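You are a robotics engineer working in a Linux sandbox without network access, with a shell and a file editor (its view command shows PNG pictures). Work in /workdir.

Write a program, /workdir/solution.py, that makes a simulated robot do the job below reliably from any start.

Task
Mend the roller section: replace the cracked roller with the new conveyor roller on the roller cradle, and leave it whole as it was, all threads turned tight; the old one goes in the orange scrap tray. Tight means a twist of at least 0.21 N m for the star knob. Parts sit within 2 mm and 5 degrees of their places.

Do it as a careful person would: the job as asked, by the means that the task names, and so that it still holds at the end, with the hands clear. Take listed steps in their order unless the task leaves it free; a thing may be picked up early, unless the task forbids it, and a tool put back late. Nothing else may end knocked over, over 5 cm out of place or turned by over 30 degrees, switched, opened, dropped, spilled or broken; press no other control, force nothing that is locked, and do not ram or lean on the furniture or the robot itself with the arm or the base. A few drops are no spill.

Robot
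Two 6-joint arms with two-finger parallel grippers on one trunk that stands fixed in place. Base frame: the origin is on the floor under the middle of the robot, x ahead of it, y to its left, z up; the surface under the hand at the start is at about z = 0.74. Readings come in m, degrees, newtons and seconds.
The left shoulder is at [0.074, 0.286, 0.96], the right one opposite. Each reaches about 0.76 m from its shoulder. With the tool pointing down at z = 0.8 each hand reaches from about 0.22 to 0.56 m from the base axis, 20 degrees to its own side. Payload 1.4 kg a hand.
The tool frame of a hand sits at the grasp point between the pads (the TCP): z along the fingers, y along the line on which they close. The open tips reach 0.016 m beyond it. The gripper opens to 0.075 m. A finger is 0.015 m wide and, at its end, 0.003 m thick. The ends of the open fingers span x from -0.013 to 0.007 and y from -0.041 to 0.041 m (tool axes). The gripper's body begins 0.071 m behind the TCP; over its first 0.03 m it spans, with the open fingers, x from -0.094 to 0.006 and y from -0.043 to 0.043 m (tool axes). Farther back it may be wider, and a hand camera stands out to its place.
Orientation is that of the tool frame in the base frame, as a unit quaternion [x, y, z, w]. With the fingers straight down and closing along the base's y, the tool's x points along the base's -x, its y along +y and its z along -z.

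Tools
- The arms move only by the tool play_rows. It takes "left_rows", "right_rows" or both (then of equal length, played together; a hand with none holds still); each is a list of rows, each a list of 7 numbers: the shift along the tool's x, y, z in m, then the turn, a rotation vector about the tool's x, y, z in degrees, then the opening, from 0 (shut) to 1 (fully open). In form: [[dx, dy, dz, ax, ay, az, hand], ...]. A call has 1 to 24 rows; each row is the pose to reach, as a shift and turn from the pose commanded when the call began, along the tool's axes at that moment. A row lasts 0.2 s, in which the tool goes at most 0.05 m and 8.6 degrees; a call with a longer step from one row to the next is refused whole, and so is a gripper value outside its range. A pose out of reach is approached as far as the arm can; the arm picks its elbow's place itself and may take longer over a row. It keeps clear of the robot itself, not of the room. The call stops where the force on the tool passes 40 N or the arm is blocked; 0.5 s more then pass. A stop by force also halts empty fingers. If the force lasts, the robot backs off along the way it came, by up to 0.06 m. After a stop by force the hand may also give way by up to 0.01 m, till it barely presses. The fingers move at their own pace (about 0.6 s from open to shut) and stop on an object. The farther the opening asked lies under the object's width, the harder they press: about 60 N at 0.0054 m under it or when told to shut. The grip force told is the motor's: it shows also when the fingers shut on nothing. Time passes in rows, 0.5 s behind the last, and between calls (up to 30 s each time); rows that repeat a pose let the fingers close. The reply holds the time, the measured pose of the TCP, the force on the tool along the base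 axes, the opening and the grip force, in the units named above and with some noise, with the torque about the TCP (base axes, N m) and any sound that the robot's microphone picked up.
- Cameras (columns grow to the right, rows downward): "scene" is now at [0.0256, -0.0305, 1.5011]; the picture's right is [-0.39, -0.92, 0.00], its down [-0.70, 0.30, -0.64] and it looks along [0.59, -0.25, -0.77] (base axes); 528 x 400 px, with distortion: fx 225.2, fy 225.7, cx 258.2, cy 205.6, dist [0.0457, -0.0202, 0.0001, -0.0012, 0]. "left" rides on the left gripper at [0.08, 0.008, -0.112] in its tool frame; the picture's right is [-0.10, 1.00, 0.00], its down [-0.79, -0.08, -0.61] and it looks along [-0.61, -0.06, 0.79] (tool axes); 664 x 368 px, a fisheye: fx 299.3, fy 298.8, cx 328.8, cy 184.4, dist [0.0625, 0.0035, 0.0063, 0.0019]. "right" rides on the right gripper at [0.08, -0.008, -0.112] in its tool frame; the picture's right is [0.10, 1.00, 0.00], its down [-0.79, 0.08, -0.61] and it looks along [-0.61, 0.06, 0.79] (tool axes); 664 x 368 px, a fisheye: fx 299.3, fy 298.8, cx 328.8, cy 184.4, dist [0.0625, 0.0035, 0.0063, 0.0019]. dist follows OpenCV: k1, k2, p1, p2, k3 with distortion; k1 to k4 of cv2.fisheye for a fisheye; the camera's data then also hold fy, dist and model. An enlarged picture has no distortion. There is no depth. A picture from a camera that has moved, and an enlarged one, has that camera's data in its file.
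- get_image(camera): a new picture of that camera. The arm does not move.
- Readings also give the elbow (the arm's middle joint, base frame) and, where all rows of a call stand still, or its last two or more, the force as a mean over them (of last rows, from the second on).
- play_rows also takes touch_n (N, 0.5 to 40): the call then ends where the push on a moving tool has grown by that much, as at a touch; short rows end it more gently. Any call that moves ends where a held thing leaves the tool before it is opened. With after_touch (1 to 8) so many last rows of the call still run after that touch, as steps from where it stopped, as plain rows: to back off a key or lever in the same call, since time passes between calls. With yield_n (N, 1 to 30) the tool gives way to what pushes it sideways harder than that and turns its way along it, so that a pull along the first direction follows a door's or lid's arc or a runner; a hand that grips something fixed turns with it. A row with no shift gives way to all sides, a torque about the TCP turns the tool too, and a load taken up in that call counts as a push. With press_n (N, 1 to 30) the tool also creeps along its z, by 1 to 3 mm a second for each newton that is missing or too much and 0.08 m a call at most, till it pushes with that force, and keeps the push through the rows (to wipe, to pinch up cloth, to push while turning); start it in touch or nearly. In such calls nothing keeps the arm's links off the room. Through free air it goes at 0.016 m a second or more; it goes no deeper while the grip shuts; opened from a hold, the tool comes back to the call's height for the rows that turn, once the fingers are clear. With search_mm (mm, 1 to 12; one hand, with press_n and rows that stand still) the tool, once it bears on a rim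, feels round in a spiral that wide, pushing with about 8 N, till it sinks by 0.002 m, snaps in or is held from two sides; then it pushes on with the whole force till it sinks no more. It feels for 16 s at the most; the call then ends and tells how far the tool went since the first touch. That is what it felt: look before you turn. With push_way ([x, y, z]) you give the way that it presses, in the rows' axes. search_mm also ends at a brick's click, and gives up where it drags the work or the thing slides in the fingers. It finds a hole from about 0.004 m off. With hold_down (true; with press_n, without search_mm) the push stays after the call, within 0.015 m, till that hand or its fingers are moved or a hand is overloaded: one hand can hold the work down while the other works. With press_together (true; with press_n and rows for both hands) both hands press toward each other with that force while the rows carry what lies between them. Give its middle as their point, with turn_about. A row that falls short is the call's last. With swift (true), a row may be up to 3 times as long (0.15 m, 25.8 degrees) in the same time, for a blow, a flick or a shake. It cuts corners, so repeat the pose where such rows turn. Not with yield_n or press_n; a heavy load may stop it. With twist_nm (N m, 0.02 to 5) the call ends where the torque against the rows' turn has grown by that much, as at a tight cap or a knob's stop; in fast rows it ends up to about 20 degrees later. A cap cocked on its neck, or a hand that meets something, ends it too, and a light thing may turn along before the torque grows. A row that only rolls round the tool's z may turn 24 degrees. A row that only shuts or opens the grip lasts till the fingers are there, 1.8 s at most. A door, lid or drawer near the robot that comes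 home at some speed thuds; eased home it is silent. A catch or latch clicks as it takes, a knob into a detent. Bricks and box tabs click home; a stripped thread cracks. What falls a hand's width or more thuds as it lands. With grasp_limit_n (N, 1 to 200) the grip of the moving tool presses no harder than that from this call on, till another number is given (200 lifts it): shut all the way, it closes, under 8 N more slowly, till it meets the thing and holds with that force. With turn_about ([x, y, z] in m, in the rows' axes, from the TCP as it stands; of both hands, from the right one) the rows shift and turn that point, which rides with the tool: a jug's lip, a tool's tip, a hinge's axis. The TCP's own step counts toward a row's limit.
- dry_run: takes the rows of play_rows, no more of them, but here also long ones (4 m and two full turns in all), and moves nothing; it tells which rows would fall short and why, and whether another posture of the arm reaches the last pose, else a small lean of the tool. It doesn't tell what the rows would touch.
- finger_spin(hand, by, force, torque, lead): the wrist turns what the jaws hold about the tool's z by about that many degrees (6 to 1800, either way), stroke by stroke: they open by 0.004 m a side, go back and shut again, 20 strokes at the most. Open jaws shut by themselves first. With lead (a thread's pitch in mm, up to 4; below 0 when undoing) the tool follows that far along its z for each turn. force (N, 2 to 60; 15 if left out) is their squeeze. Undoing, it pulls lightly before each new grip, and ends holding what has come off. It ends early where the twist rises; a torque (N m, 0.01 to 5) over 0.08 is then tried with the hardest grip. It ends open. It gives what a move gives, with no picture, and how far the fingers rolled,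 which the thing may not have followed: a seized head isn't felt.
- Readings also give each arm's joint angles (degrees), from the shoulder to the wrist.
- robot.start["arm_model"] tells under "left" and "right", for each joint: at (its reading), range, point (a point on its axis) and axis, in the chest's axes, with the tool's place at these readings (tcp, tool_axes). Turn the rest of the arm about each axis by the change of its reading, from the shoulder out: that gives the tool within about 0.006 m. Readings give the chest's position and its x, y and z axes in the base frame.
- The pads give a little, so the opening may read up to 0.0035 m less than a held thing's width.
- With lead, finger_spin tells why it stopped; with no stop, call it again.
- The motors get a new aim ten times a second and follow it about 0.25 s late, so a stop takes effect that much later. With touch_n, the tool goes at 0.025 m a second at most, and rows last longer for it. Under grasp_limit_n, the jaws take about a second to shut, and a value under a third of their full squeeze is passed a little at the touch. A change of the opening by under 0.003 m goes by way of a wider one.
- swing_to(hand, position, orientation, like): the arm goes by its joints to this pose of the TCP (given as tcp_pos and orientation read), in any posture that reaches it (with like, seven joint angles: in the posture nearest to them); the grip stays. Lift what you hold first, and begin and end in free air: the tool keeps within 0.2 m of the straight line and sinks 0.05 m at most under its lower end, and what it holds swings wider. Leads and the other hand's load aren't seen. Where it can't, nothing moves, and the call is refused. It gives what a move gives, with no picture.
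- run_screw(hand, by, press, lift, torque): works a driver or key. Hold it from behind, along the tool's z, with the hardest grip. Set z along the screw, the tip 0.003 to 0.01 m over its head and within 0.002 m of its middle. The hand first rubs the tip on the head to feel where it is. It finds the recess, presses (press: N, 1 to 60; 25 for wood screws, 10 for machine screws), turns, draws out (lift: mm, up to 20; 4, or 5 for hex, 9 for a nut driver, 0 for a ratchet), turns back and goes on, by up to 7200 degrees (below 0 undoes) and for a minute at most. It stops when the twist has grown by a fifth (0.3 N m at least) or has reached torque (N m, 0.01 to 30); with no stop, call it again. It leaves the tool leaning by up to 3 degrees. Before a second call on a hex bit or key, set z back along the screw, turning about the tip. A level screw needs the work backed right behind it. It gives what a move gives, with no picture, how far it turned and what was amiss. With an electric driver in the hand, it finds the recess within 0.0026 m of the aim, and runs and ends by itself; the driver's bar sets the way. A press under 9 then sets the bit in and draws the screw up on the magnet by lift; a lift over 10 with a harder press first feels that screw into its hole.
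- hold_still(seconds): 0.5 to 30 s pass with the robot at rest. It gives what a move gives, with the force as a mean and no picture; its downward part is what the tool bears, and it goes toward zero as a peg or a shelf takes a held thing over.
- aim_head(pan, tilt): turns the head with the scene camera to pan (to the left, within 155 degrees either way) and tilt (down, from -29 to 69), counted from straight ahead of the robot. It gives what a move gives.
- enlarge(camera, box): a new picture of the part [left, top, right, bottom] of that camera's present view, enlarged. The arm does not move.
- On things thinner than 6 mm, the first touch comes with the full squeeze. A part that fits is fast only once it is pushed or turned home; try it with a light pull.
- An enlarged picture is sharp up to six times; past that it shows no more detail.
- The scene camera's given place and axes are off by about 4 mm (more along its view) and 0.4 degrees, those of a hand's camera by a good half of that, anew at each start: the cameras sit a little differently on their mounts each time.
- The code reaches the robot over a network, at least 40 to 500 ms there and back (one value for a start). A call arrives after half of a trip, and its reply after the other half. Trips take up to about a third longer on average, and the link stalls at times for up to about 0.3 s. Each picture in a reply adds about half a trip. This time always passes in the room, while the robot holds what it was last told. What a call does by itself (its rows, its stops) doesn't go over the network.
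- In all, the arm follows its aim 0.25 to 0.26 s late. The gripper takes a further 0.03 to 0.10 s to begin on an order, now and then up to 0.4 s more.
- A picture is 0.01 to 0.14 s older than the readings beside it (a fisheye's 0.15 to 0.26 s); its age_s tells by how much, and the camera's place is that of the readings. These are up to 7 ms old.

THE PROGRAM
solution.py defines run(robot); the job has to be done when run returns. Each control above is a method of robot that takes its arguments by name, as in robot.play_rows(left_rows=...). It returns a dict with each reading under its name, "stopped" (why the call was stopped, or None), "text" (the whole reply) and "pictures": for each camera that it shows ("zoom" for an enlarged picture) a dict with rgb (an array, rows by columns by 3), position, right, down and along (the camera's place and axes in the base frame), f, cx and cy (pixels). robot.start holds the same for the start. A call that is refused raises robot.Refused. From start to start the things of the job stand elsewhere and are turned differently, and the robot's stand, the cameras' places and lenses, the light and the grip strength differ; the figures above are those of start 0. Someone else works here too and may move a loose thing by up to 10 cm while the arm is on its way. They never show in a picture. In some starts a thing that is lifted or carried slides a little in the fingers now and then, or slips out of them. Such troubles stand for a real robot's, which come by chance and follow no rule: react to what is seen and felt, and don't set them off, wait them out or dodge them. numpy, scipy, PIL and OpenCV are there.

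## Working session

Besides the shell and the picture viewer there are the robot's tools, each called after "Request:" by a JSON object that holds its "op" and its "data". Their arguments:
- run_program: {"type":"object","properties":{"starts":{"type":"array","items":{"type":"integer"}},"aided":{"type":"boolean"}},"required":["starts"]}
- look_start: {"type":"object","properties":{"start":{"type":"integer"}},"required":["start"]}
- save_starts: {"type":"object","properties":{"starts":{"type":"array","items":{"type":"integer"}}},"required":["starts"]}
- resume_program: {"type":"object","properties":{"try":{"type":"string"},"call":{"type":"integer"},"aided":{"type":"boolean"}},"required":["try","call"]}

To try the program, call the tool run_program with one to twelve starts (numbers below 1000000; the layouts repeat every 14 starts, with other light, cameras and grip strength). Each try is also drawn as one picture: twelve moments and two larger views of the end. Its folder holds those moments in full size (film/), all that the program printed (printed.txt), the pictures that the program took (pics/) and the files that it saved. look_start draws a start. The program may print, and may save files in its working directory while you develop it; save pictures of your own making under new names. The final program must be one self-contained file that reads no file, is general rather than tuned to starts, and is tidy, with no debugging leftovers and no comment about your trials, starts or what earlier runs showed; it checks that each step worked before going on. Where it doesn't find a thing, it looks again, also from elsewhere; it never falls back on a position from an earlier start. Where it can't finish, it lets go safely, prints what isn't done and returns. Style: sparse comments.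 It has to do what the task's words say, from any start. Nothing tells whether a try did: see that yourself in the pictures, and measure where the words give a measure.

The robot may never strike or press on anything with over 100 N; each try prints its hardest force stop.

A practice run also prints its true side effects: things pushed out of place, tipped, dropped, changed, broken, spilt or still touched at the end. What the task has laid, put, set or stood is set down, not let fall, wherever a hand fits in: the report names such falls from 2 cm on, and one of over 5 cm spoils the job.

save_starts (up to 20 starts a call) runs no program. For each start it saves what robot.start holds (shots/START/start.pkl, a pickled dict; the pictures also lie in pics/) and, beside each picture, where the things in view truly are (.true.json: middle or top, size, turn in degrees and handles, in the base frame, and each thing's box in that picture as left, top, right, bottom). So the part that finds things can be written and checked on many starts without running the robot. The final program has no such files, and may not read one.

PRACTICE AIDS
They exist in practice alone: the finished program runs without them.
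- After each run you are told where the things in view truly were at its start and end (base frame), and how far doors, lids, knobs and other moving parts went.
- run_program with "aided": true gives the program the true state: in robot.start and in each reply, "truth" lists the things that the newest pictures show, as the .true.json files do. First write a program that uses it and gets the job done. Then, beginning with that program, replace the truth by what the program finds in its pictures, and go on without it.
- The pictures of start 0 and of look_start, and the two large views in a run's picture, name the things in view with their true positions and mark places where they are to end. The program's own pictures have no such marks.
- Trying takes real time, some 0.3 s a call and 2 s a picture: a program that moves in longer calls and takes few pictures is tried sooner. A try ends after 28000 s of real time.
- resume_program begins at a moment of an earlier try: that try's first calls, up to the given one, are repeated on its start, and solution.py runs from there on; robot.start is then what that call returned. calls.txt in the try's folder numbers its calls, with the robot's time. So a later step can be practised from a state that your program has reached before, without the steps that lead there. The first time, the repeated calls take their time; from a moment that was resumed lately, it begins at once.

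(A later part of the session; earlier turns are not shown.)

Request:
{"op": "run_program", "data": {"starts": [28,29,30,31,32,33,34,35,36,39,40,41], "aided": true}}

```text
start 28: the program ran to its end; ended at 422 s after 189 calls; force stops 0; side effects: section cracked is still touched; picture: runs/021_start28/film.png
truly, at the start (base frame, m): conveyor roller middle [0.515, -0.073, 0.785], turned -90.0 degrees; conveyor roller middle [0.515, -0.124, 0.785], turned -90.0 degrees; conveyor roller middle [0.515, -0.175, 0.785], turned -90.0 degrees; conveyor roller middle [0.3, -0.313, 0.753], turned 175.0 degrees; conveyor roller middle [0.515, -0.276, 0.785], turned -90.0 degrees; conveyor roller middle [0.515, -0.327, 0.785], turned -90.0 degrees; guide rail middle [0.455, -0.2, 0.8], turned -90.0 degrees; guide rail middle [0.575, -0.2, 0.8], turned -90.0 degrees; star knob middle [0.455, -0.2, 0.82], turned -90.0 degrees; star knob middle [0.575, -0.2, 0.82], turned -90.0 degrees; cracked roller middle [0.515, -0.225, 0.785], turned -90.0 degrees; orange scrap tray top [0.515, 0.11, 0.744], turned -90.0 degrees; bearing box middle [0.24, -0.04, 0.757], turned -95.0 degrees; photo eye box middle [0.28, -0.46, 0.755], turned -98.0 degrees; scrap tray middle [0.515, 0.11, 0.757], turned -90.0 degrees; roller cradle middle [0.515, -0.5, 0.749], turned -90.0 degrees
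truly, at the end (base frame, m): conveyor roller middle [0.515, -0.073, 0.785], turned -90.0 degrees; conveyor roller middle [0.515, -0.124, 0.785], turned -90.0 degrees; conveyor roller middle [0.515, -0.175, 0.785], turned -90.0 degrees; conveyor roller middle [0.3, -0.313, 0.753], turned 175.0 degrees; conveyor roller middle [0.515, -0.276, 0.785], turned -90.0 degrees; conveyor roller middle [0.515, -0.327, 0.785], turned -90.0 degrees; guide rail middle [0.373, -0.201, 0.75], turned -90.0 degrees; guide rail middle [0.575, -0.2, 0.8], turned -90.0 degrees; star knob middle [0.296, -0.169, 0.75], turned -65.0 degrees; star knob middle [0.575, -0.2, 0.82], turned -90.0 degrees; cracked roller middle [0.368, 0.024, 0.759], turned -134.0 degrees; orange scrap tray top [0.515, 0.11, 0.744], turned -90.0 degrees; bearing box middle [0.24, -0.04, 0.757], turned -95.0 degrees; scrap tray middle [0.515, 0.11, 0.757], turned -90.0 degrees; photo eye box middle [0.28, -0.46, 0.755], turned -98.0 degrees
Stopped because something is in the way of the cracked roller. Not done: lay it in the scrap tray; put the new roller in; put the guide rail on; screw the star knob on; tighten it; tighten the far star knob
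The hands are not clear: something is in the way of the cracked roller
The hands are not clear: something is in the way of the cracked roller

start 29: the program ran to its end; ended at 798 s after 522 calls; force stops 0; side effects: none; picture: runs/021_start29/film.png
truly, at the start (base frame, m): conveyor roller middle [0.515, -0.023, 0.785], turned -90.0 degrees; conveyor roller middle [0.515, -0.074, 0.785], turned -90.0 degrees; conveyor roller middle [0.515, -0.125, 0.785], turned -90.0 degrees; conveyor roller middle [0.662, -0.376, 0.752], turned -171.0 degrees; conveyor roller middle [0.515, -0.226, 0.785], turned -90.0 degrees; conveyor roller middle [0.515, -0.277, 0.785], turned -90.0 degrees; guide rail middle [0.455, -0.15, 0.8], turned -90.0 degrees; guide rail middle [0.575, -0.15, 0.8], turned -90.0 degrees; star knob middle [0.455, -0.15, 0.82], turned -90.0 degrees; star knob middle [0.575, -0.15, 0.82], turned -90.0 degrees; cracked roller middle [0.515, -0.175, 0.785], turned -90.0 degrees; orange scrap tray top [0.515, 0.16, 0.744], turned -90.0 degrees; bearing box middle [0.24, 0.01, 0.757], turned -95.0 degrees; photo eye box middle [0.28, -0.41, 0.755], turned -98.0 degrees; scrap tray middle [0.515, 0.16, 0.757], turned -90.0 degrees; roller cradle middle [0.515, -0.45, 0.749], turned -90.0 degrees
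truly, at the end (base frame, m): conveyor roller middle [0.515, -0.023, 0.785], turned -90.0 degrees; conveyor roller middle [0.515, -0.074, 0.785], turned -90.0 degrees; conveyor roller middle [0.515, -0.125, 0.785], turned -90.0 degrees; conveyor roller middle [0.516, -0.175, 0.785], turned -90.0 degrees; conveyor roller middle [0.515, -0.226, 0.785], turned -90.0 degrees; conveyor roller middle [0.515, -0.277, 0.785], turned -90.0 degrees; guide rail middle [0.455, -0.15, 0.8], turned -90.0 degrees; guide rail middle [0.575, -0.15, 0.8], turned -90.0 degrees; star knob middle [0.455, -0.15, 0.82], turned 2.0 degrees; star knob middle [0.575, -0.15, 0.82], turned -125.0 degrees; cracked roller middle [0.51, 0.161, 0.757], turned -90.0 degrees; orange scrap tray top [0.515, 0.16, 0.744], turned -90.0 degrees; photo eye box middle [0.28, -0.41, 0.755], turned -98.0 degrees

start 30: the program ran to its end; ended at 697 s after 474 calls; force stops 0; side effects: none; picture: runs/021_start30/film.png
truly, at the start (base frame, m): conveyor roller middle [0.515, 0.027, 0.785], turned -90.0 degrees; conveyor roller middle [0.515, -0.024, 0.785], turned -90.0 degrees; conveyor roller middle [0.515, -0.075, 0.785], turned -90.0 degrees; conveyor roller middle [0.382, -0.305, 0.752], turned 167.0 degrees; conveyor roller middle [0.515, -0.176, 0.785], turned -90.0 degrees; conveyor roller middle [0.515, -0.227, 0.785], turned -90.0 degrees; guide rail middle [0.455, -0.1, 0.8], turned -90.0 degrees; guide rail middle [0.575, -0.1, 0.8], turned -90.0 degrees; star knob middle [0.455, -0.1, 0.82], turned -90.0 degrees; star knob middle [0.575, -0.1, 0.82], turned -90.0 degrees; cracked roller middle [0.515, -0.125, 0.785], turned -90.0 degrees; orange scrap tray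 top [0.515, 0.21, 0.744], turned -90.0 degrees; bearing box middle [0.24, 0.06, 0.757], turned -95.0 degrees; photo eye box middle [0.28, -0.36, 0.755], turned -98.0 degrees; scrap tray middle [0.515, 0.21, 0.757], turned -90.0 degrees; roller cradle middle [0.515, -0.4, 0.749], turned -90.0 degrees
truly, at the end (base frame, m): conveyor roller middle [0.515, 0.027, 0.785], turned -90.0 degrees; conveyor roller middle [0.515, -0.024, 0.785], turned -90.0 degrees; conveyor roller middle [0.515, -0.075, 0.785], turned -90.0 degrees; conveyor roller middle [0.516, -0.125, 0.785], turned -90.0 degrees; conveyor roller middle [0.515, -0.176, 0.785], turned -90.0 degrees; conveyor roller middle [0.515, -0.227, 0.785], turned -90.0 degrees; guide rail middle [0.455, -0.1, 0.8], turned -90.0 degrees; guide rail middle [0.575, -0.1, 0.8], turned -90.0 degrees; star knob middle [0.455, -0.1, 0.82], turned 13.0 degrees; star knob middle [0.575, -0.1, 0.82], turned -119.0 degrees; cracked roller middle [0.516, 0.207, 0.756], turned -90.0 degrees; orange scrap tray top [0.515, 0.21, 0.744], turned -90.0 degrees; photo eye box middle [0.28, -0.36, 0.755], turned -98.0 degrees

start 31: the program ran to its end; ended at 533 s after 241 calls; force stops 0; side effects: none; picture: runs/021_start31/film.png
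truly, at the start (base frame, m): conveyor roller middle [0.515, -0.073, 0.785], turned -90.0 degrees; conveyor roller middle [0.515, -0.124, 0.785], turned -90.0 degrees; conveyor roller middle [0.515, -0.175, 0.785], turned -90.0 degrees; conveyor roller middle [0.522, -0.602, 0.752], turned -45.0 degrees; conveyor roller middle [0.515, -0.276, 0.785], turned -90.0 degrees; conveyor roller middle [0.515, -0.327, 0.785], turned -90.0 degrees; guide rail middle [0.455, -0.2, 0.8], turned -90.0 degrees; guide rail middle [0.575, -0.2, 0.8], turned -90.0 degrees; star knob middle [0.455, -0.2, 0.82], turned -90.0 degrees; star knob middle [0.575, -0.2, 0.82], turned -90.0 degrees; cracked roller middle [0.515, -0.225, 0.785], turned -90.0 degrees; orange scrap tray top [0.515, 0.11, 0.744], turned -90.0 degrees; bearing box middle [0.24, -0.04, 0.757], turned -95.0 degrees; photo eye box middle [0.28, -0.46, 0.755], turned -98.0 degrees; scrap tray middle [0.515, 0.11, 0.757], turned -90.0 degrees; roller cradle middle [0.515, -0.5, 0.749], turned -90.0 degrees
truly, at the end (base frame, m): conveyor roller middle [0.515, -0.073, 0.785], turned -90.0 degrees; conveyor roller middle [0.515, -0.124, 0.785], turned -90.0 degrees; conveyor roller middle [0.515, -0.175, 0.785], turned -90.0 degrees; conveyor roller middle [0.522, -0.602, 0.752], turned -45.0 degrees; conveyor roller middle [0.515, -0.276, 0.785], turned -90.0 degrees; conveyor roller middle [0.515, -0.327, 0.785], turned -90.0 degrees; guide rail middle [0.36, -0.199, 0.75], turned -90.0 degrees; guide rail middle [0.575, -0.2, 0.8], turned -90.0 degrees; star knob middle [0.28, -0.174, 0.75], turned -62.0 degrees; star knob middle [0.575, -0.2, 0.82], turned -90.0 degrees; cracked roller middle [0.395,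 0.017, 0.752], turned -136.0 degrees; orange scrap tray top [0.515, 0.11, 0.744], turned -90.0 degrees; photo eye box middle [0.28, -0.46, 0.755], turned -98.0 degrees
Stopped because something is in the way of the cracked roller. Not done: lay it in the scrap tray; put the new roller in; put the guide rail on; screw the star knob on; tighten it; tighten the far star knob

start 32: the program ran to its end; ended at 559 s after 252 calls; force stops 0; side effects: section cracked is still touched; picture: runs/021_start32/film.png
truly, at the start (base frame, m): conveyor roller middle [0.515, -0.073, 0.785], turned -90.0 degrees; conveyor roller middle [0.515, -0.124, 0.785], turned -90.0 degrees; conveyor roller middle [0.515, -0.175, 0.785], turned -90.0 degrees; conveyor roller middle [0.64, -0.361, 0.752], turned -179.0 degrees; conveyor roller middle [0.515, -0.276, 0.785], turned -90.0 degrees; conveyor roller middle [0.515, -0.327, 0.785], turned -90.0 degrees; guide rail middle [0.455, -0.2, 0.8], turned -90.0 degrees; guide rail middle [0.575, -0.2, 0.8], turned -90.0 degrees; star knob middle [0.455, -0.2, 0.82], turned -90.0 degrees; star knob middle [0.575, -0.2, 0.82], turned -90.0 degrees; cracked roller middle [0.515, -0.225, 0.785], turned -90.0 degrees; orange scrap tray top [0.515, 0.11, 0.744], turned -90.0 degrees; bearing box middle [0.24, -0.04, 0.757], turned -95.0 degrees; photo eye box middle [0.28, -0.46, 0.755], turned -98.0 degrees; scrap tray middle [0.515, 0.11, 0.757], turned -90.0 degrees; roller cradle middle [0.515, -0.5, 0.749], turned -90.0 degrees
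truly, at the end (base frame, m): conveyor roller middle [0.515, -0.073, 0.785], turned -90.0 degrees; conveyor roller middle [0.515, -0.124, 0.785], turned -90.0 degrees; conveyor roller middle [0.515, -0.175, 0.785], turned -90.0 degrees; conveyor roller middle [0.64, -0.361, 0.752], turned -179.0 degrees; conveyor roller middle [0.515, -0.276, 0.785], turned -90.0 degrees; conveyor roller middle [0.515, -0.327, 0.785], turned -90.0 degrees; guide rail middle [0.378, -0.199, 0.75], turned -90.0 degrees; guide rail middle [0.575, -0.2, 0.8], turned -90.0 degrees; star knob middle [0.306, -0.168, 0.75], turned -64.0 degrees; star knob middle [0.575, -0.2, 0.82], turned -90.0 degrees; cracked roller middle [0.385, 0.019, 0.761], turned -139.0 degrees; bearing box middle [0.24, -0.04, 0.757], turned -95.0 degrees; scrap tray middle [0.515, 0.11, 0.757], turned -90.0 degrees; photo eye box middle [0.28, -0.46, 0.755], turned -98.0 degrees
Stopped because the scrap tray is not where it was. Not done: lay it in the scrap tray; put the new roller in; put the guide rail on; screw the star knob on; tighten it; tighten the far star knob
The hands are not clear: something is in the way of the cracked roller
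The hands are not clear: something is in the way of the cracked roller

start 33: the program ran to its end; ended at 708 s after 459 calls; force stops 0; side effects: none; picture: runs/021_start33/film.png
truly, at the start (base frame, m): conveyor roller middle [0.515, 0.027, 0.785], turned -90.0 degrees; conveyor roller middle [0.515, -0.024, 0.785], turned -90.0 degrees; conveyor roller middle [0.515, -0.075, 0.785], turned -90.0 degrees; conveyor roller middle [0.328, -0.141, 0.752], turned 19.0 degrees; conveyor roller middle [0.515, -0.176, 0.785], turned -90.0 degrees; conveyor roller middle [0.515, -0.227, 0.785], turned -90.0 degrees; guide rail middle [0.455, -0.1, 0.8], turned -90.0 degrees; guide rail middle [0.575, -0.1, 0.8], turned -90.0 degrees; star knob middle [0.455, -0.1, 0.82], turned -90.0 degrees; star knob middle [0.575, -0.1, 0.82], turned -90.0 degrees; cracked roller middle [0.515, -0.125, 0.785], turned -90.0 degrees; orange scrap tray top [0.515, 0.21, 0.744], turned -90.0 degrees; bearing box middle [0.24, 0.06, 0.757], turned -95.0 degrees; photo eye box middle [0.28, -0.36, 0.755], turned -98.0 degrees; scrap tray middle [0.515, 0.21, 0.757], turned -90.0 degrees; roller cradle middle [0.515, -0.4, 0.749], turned -90.0 degrees
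truly, at the end (base frame, m): conveyor roller middle [0.515, 0.027, 0.785], turned -90.0 degrees; conveyor roller middle [0.515, -0.024, 0.785], turned -90.0 degrees; conveyor roller middle [0.515, -0.075, 0.785], turned -90.0 degrees; conveyor roller middle [0.516, -0.125, 0.785], turned 90.0 degrees; conveyor roller middle [0.515, -0.176, 0.785], turned -90.0 degrees; conveyor roller middle [0.515, -0.227, 0.785], turned -90.0 degrees; guide rail middle [0.455, -0.101, 0.8], turned -90.0 degrees; guide rail middle [0.575, -0.1, 0.8], turned -90.0 degrees; star knob middle [0.455, -0.1, 0.82], turned 17.0 degrees; star knob middle [0.575, -0.1, 0.82], turned -127.0 degrees; cracked roller middle [0.509, 0.212, 0.756], turned -90.0 degrees; orange scrap tray top [0.515, 0.21, 0.744], turned -90.0 degrees; photo eye box middle [0.28, -0.36, 0.755], turned -98.0 degrees

start 34: the program ran to its end; ended at 895 s after 591 calls; force stops 0; side effects: none; picture: runs/021_start34/film.png
truly, at the start (base frame, m): conveyor roller middle [0.515, -0.023, 0.785], turned -90.0 degrees; conveyor roller middle [0.515, -0.074, 0.785], turned -90.0 degrees; conveyor roller middle [0.515, -0.125, 0.785], turned -90.0 degrees; conveyor roller middle [0.611, -0.451, 0.752], turned 170.0 degrees; conveyor roller middle [0.515, -0.226, 0.785], turned -90.0 degrees; conveyor roller middle [0.515, -0.277, 0.785], turned -90.0 degrees; guide rail middle [0.455, -0.15, 0.8], turned -90.0 degrees; guide rail middle [0.575, -0.15, 0.8], turned -90.0 degrees; star knob middle [0.455, -0.15, 0.82], turned -90.0 degrees; star knob middle [0.575, -0.15, 0.82], turned -90.0 degrees; cracked roller middle [0.515, -0.175, 0.785], turned -90.0 degrees; orange scrap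 tray top [0.515, 0.16, 0.744], turned -90.0 degrees; bearing box middle [0.24, 0.01, 0.757], turned -95.0 degrees; photo eye box middle [0.28, -0.41, 0.755], turned -98.0 degrees; scrap tray middle [0.515, 0.16, 0.757], turned -90.0 degrees; roller cradle middle [0.515, -0.45, 0.749], turned -90.0 degrees
truly, at the end (base frame, m): conveyor roller middle [0.515, -0.023, 0.785], turned -90.0 degrees; conveyor roller middle [0.515, -0.074, 0.785], turned -90.0 degrees; conveyor roller middle [0.515, -0.125, 0.785], turned -90.0 degrees; conveyor roller middle [0.516, -0.176, 0.785], turned -90.0 degrees; conveyor roller middle [0.515, -0.226, 0.785], turned -90.0 degrees; conveyor roller middle [0.515, -0.277, 0.785], turned -90.0 degrees; guide rail middle [0.455, -0.15, 0.8], turned -90.0 degrees; guide rail middle [0.575, -0.15, 0.8], turned -90.0 degrees; star knob middle [0.455, -0.15, 0.82], turned 15.0 degrees; star knob middle [0.575, -0.15, 0.82], turned -120.0 degrees; cracked roller middle [0.504, 0.162, 0.757], turned -90.0 degrees; orange scrap tray top [0.515, 0.16, 0.744], turned -90.0 degrees; photo eye box middle [0.28, -0.41, 0.755], turned -98.0 degrees

start 35: the program ran to its end; ended at 1006 s after 704 calls; force stops 0; side effects: none; picture: runs/021_start35/film.png
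truly, at the start (base frame, m): conveyor roller middle [0.515, 0.027, 0.785], turned -90.0 degrees; conveyor roller middle [0.515, -0.024, 0.785], turned -90.0 degrees; conveyor roller middle [0.515, -0.075, 0.785], turned -90.0 degrees; conveyor roller middle [0.671, -0.376, 0.752], turned 66.0 degrees; conveyor roller middle [0.515, -0.176, 0.785], turned -90.0 degrees; conveyor roller middle [0.515, -0.227, 0.785], turned -90.0 degrees; guide rail middle [0.455, -0.1, 0.8], turned -90.0 degrees; guide rail middle [0.575, -0.1, 0.8], turned -90.0 degrees; star knob middle [0.455, -0.1, 0.82], turned -90.0 degrees; star knob middle [0.575, -0.1, 0.82], turned -90.0 degrees; cracked roller middle [0.515, -0.125, 0.785], turned -90.0 degrees; orange scrap tray top [0.515, 0.21, 0.744], turned -90.0 degrees; bearing box middle [0.24, 0.06, 0.757], turned -95.0 degrees; photo eye box middle [0.28, -0.36, 0.755], turned -98.0 degrees; scrap tray middle [0.515, 0.21, 0.757], turned -90.0 degrees; roller cradle middle [0.515, -0.4, 0.749], turned -90.0 degrees
truly, at the end (base frame, m): conveyor roller middle [0.515, 0.027, 0.785], turned -90.0 degrees; conveyor roller middle [0.515, -0.024, 0.785], turned -90.0 degrees; conveyor roller middle [0.515, -0.075, 0.785], turned -90.0 degrees; conveyor roller middle [0.516, -0.125, 0.785], turned 90.0 degrees; conveyor roller middle [0.515, -0.176, 0.785], turned -90.0 degrees; conveyor roller middle [0.515, -0.227, 0.785], turned -90.0 degrees; guide rail middle [0.455, -0.1, 0.8], turned 90.0 degrees; guide rail middle [0.575, -0.1, 0.8], turned -90.0 degrees; star knob middle [0.455, -0.1, 0.82], turned -73.0 degrees; star knob middle [0.575, -0.1, 0.82], turned -124.0 degrees; cracked roller middle [0.519, 0.207, 0.756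], turned -90.0 degrees; orange scrap tray top [0.515, 0.21, 0.744], turned -90.0 degrees; photo eye box middle [0.28, -0.36, 0.755], turned -98.0 degrees

start 36: the program ran to its end; ended at 1057 s after 630 calls; force stops 0; side effects: none; picture: runs/021_start36/film.png
truly, at the start (base frame, m): conveyor roller middle [0.515, -0.023, 0.785], turned -90.0 degrees; conveyor roller middle [0.515, -0.074, 0.785], turned -90.0 degrees; conveyor roller middle [0.515, -0.125, 0.785], turned -90.0 degrees; conveyor roller middle [0.35, -0.205, 0.752], turned -157.0 degrees; conveyor roller middle [0.515, -0.226, 0.785], turned -90.0 degrees; conveyor roller middle [0.515, -0.277, 0.785], turned -90.0 degrees; guide rail middle [0.455, -0.15, 0.8], turned -90.0 degrees; guide rail middle [0.575, -0.15, 0.8], turned -90.0 degrees; star knob middle [0.455, -0.15, 0.82], turned -90.0 degrees; star knob middle [0.575, -0.15, 0.82], turned -90.0 degrees; cracked roller middle [0.515, -0.175, 0.785], turned -90.0 degrees; orange scrap tray top [0.515, 0.16, 0.744], turned -90.0 degrees; bearing box middle [0.24, 0.01, 0.757], turned -95.0 degrees; photo eye box middle [0.28, -0.41, 0.755], turned -98.0 degrees; scrap tray middle [0.515, 0.16, 0.757], turned -90.0 degrees; roller cradle middle [0.515, -0.45, 0.749], turned -90.0 degrees
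truly, at the end (base frame, m): conveyor roller middle [0.515, -0.023, 0.785], turned -90.0 degrees; conveyor roller middle [0.515, -0.074, 0.785], turned -90.0 degrees; conveyor roller middle [0.515, -0.125, 0.785], turned -90.0 degrees; conveyor roller middle [0.516, -0.175, 0.785], turned -90.0 degrees; conveyor roller middle [0.515, -0.226, 0.785], turned -90.0 degrees; conveyor roller middle [0.515, -0.277, 0.785], turned -90.0 degrees; guide rail middle [0.455, -0.15, 0.8], turned -90.0 degrees; guide rail middle [0.575, -0.15, 0.8], turned -90.0 degrees; star knob middle [0.455, -0.15, 0.82], turned 9.0 degrees; star knob middle [0.575, -0.15, 0.82], turned -122.0 degrees; cracked roller middle [0.516, 0.165, 0.756], turned -90.0 degrees; orange scrap tray top [0.515, 0.16, 0.744], turned -90.0 degrees; photo eye box middle [0.28, -0.41, 0.755], turned -98.0 degrees

start 39: the program ran to its end; ended at 483 s after 233 calls; force stops 0; side effects: none; picture: runs/021_start39/film.png
truly, at the start (base frame, m): conveyor roller middle [0.515, -0.023, 0.785], turned -90.0 degrees; conveyor roller middle [0.515, -0.074, 0.785], turned -90.0 degrees; conveyor roller middle [0.515, -0.125, 0.785], turned -90.0 degrees; conveyor roller middle [0.53, -0.529, 0.752], turned -148.0 degrees; conveyor roller middle [0.515, -0.226, 0.785], turned -90.0 degrees; conveyor roller middle [0.515, -0.277, 0.785], turned -90.0 degrees; guide rail middle [0.455, -0.15, 0.8], turned -90.0 degrees; guide rail middle [0.575, -0.15, 0.8], turned -90.0 degrees; star knob middle [0.455, -0.15, 0.82], turned -90.0 degrees; star knob middle [0.575, -0.15, 0.82], turned -90.0 degrees; cracked roller middle [0.515, -0.175, 0.785], turned -90.0 degrees; orange scrap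 tray top [0.515, 0.16, 0.744], turned -90.0 degrees; bearing box middle [0.24, 0.01, 0.757], turned -95.0 degrees; photo eye box middle [0.28, -0.41, 0.755], turned -98.0 degrees; scrap tray middle [0.515, 0.16, 0.757], turned -90.0 degrees
truly, at the end (base frame, m): conveyor roller middle [0.515, -0.023, 0.785], turned -90.0 degrees; conveyor roller middle [0.515, -0.074, 0.785], turned -90.0 degrees; conveyor roller middle [0.515, -0.125, 0.785], turned -90.0 degrees; conveyor roller middle [0.53, -0.529, 0.752], turned -148.0 degrees; conveyor roller middle [0.515, -0.226, 0.785], turned -90.0 degrees; conveyor roller middle [0.515, -0.277, 0.785], turned -90.0 degrees; guide rail middle [0.371, -0.153, 0.75], turned -90.0 degrees; guide rail middle [0.575, -0.15, 0.8], turned -90.0 degrees; star knob middle [0.307, -0.12, 0.75], turned -68.0 degrees; star knob middle [0.575, -0.15, 0.82], turned -90.0 degrees; cracked roller middle [0.367, 0.074, 0.753], turned -134.0 degrees; orange scrap tray top [0.515, 0.16, 0.744], turned -90.0 degrees; photo eye box middle [0.28, -0.41, 0.755], turned -98.0 degrees
Stopped because something is in the way of the cracked roller. Not done: lay it in the scrap tray; put the new roller in; put the guide rail on; screw the star knob on; tighten it; tighten the far star knob
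The hands are not clear: something is in the way of the cracked roller

start 40: the program ran to its end; ended at 821 s after 513 calls; force stops 0; side effects: none; picture: runs/021_start40/film.png
truly, at the start (base frame, m): conveyor roller middle [0.515, -0.073, 0.785], turned -90.0 degrees; conveyor roller middle [0.515, -0.124, 0.785], turned -90.0 degrees; conveyor roller middle [0.515, -0.175, 0.785], turned -90.0 degrees; conveyor roller middle [0.39, -0.559, 0.752], turned 135.0 degrees; conveyor roller middle [0.515, -0.276, 0.785], turned -90.0 degrees; conveyor roller middle [0.515, -0.327, 0.785], turned -90.0 degrees; guide rail middle [0.455, -0.2, 0.8], turned -90.0 degrees; guide rail middle [0.575, -0.2, 0.8], turned -90.0 degrees; star knob middle [0.455, -0.2, 0.82], turned -90.0 degrees; star knob middle [0.575, -0.2, 0.82], turned -90.0 degrees; cracked roller middle [0.515, -0.225, 0.785], turned -90.0 degrees; orange scrap tray top [0.515, 0.11, 0.744], turned -90.0 degrees; bearing box middle [0.24, -0.04, 0.757], turned -95.0 degrees; photo eye box middle [0.28, -0.46, 0.755], turned -98.0 degrees; scrap tray middle [0.515, 0.11, 0.757], turned -90.0 degrees; roller cradle middle [0.515, -0.5, 0.749], turned -90.0 degrees
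truly, at the end (base frame, m): conveyor roller middle [0.515, -0.073, 0.785], turned -90.0 degrees; conveyor roller middle [0.515, -0.124, 0.785], turned -90.0 degrees; conveyor roller middle [0.515, -0.175, 0.785], turned -90.0 degrees; conveyor roller middle [0.516, -0.226, 0.785], turned 90.0 degrees; conveyor roller middle [0.515, -0.276, 0.785], turned -90.0 degrees; conveyor roller middle [0.515, -0.327, 0.785], turned -90.0 degrees; guide rail middle [0.455, -0.2, 0.8], turned -90.0 degrees; guide rail middle [0.575, -0.2, 0.8], turned -90.0 degrees; star knob middle [0.455, -0.2, 0.82], turned 15.0 degrees; star knob middle [0.575, -0.2, 0.82], turned -122.0 degrees; cracked roller middle [0.507, 0.109, 0.756], turned 91.0 degrees; orange scrap tray top [0.515, 0.11, 0.744], turned -90.0 degrees; photo eye box middle [0.28, -0.46, 0.755], turned -98.0 degrees

start 41: the program ran to its end; ended at 552 s after 422 calls; force stops 0; side effects: none; picture: runs/021_start41/film.png
truly, at the start (base frame, m): conveyor roller middle [0.515, 0.027, 0.785], turned -90.0 degrees; conveyor roller middle [0.515, -0.024, 0.785], turned -90.0 degrees; conveyor roller middle [0.515, -0.075, 0.785], turned -90.0 degrees; conveyor roller middle [0.55, -0.308, 0.752], turned 110.0 degrees; conveyor roller middle [0.515, -0.176, 0.785], turned -90.0 degrees; conveyor roller middle [0.515, -0.227, 0.785], turned -90.0 degrees; guide rail middle [0.455, -0.1, 0.8], turned -90.0 degrees; guide rail middle [0.575, -0.1, 0.8], turned -90.0 degrees; star knob middle [0.455, -0.1, 0.82], turned -90.0 degrees; star knob middle [0.575, -0.1, 0.82], turned -90.0 degrees; cracked roller middle [0.515, -0.125, 0.785], turned -90.0 degrees; orange scrap tray top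 [0.515, 0.21, 0.744], turned -90.0 degrees; bearing box middle [0.24, 0.06, 0.757], turned -95.0 degrees; photo eye box middle [0.28, -0.36, 0.755], turned -98.0 degrees; roller cradle middle [0.515, -0.4, 0.749], turned -90.0 degrees; scrap tray middle [0.515, 0.21, 0.757], turned -90.0 degrees
truly, at the end (base frame, m): conveyor roller middle [0.515, 0.027, 0.785], turned -90.0 degrees; conveyor roller middle [0.515, -0.024, 0.785], turned -90.0 degrees; conveyor roller middle [0.515, -0.075, 0.785], turned -90.0 degrees; conveyor roller middle [0.516, -0.125, 0.785], turned 90.0 degrees; conveyor roller middle [0.515, -0.176, 0.785], turned -90.0 degrees; conveyor roller middle [0.515, -0.227, 0.785], turned -90.0 degrees; guide rail middle [0.455, -0.1, 0.8], turned -90.0 degrees; guide rail middle [0.575, -0.1, 0.8], turned -90.0 degrees; star knob middle [0.308, -0.067, 0.75], turned -75.0 degrees; star knob middle [0.575, -0.1, 0.82], turned -90.0 degrees; cracked roller middle [0.512, 0.208, 0.756], turned -90.0 degrees; orange scrap tray top [0.515, 0.21, 0.744], turned -90.0 degrees; photo eye box middle [0.28, -0.36, 0.755], turned -98.0 degrees
Stopped because the star knob is out of reach of the right arm. Not done: screw the star knob on; tighten it; tighten the far star knob
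```

```bash
cd /workdir; ls; wc -l src/*; cat build.py; cat lg.sh
```

```text
K.npy
build.py
comp.pkl
ed.py
fits.pkl
kin.py
last.sh
lg.sh
mont.py
pics
res1.pkl
runs
shots
show.py
solution.py
src
src_017
start0
t1.py
t10.py
t11.py
t12.py
t13.py
t14.py
t15.py
t16.py
t2.py
t3.py
t4.py
t5.py
t6.py
t7.py
t8.py
t9.py
tools.py
truth.py
v0.py
vis.py
   97 src/a_geom.py
  129 src/arm0.py
  249 src/b_vision.py
  112 src/c_parts.py
  289 src/d_arm.py
   38 src/dev.py
  164 src/e_bench.py
  256 src/f_handling.py
  342 src/g_job.py
   23 src/x0.py
   15 src/x1.py
   56 src/x2.py
   24 src/x3.py
   35 src/x4.py
   22 src/x5.py
    6 src/x6.py
    5 src/x7.py
 1862 total
import sys,re
final='final' in sys.argv
extra=[a for a in sys.argv[1:] if a!='final']
import glob,os
parts=sorted(glob.glob('/workdir/src/[a-g]_*.py'))
out=[]
for p in parts:
    out.append(open(p).read().strip('\n'))
    if 'a_geom' in p and not final: out.append(open('/workdir/src/dev.py').read())
for e in extra: out.append(open(f'/workdir/src/{e}.py').read())
s='\n\n\n'.join(out)+'\n'
if final: s=''.join(l for l in s.splitlines(True) if not l.rstrip().endswith('#dev'))
open('/workdir/solution.py','w').write(s)
compile(s,'solution.py','exec'); print(len(s.splitlines()),'lines')
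#!/bin/bash
# lg.sh RUN START FROM TO : compact log
awk -v a=$3 -v b=$4 '{n=substr($1,2)+0; if(n>=a&&n<=b) print}' runs/$1_start$2/log.txt | sed -E 's/^\[([0-9]+) [0-9]+\]/\1/; s/ +/ /g; s/\[ /[/g; s/grasp_limit_n/G/; s/stopped in row/STOP/; s/\(right hand\)//' | cut -c1-${5:-150}
```

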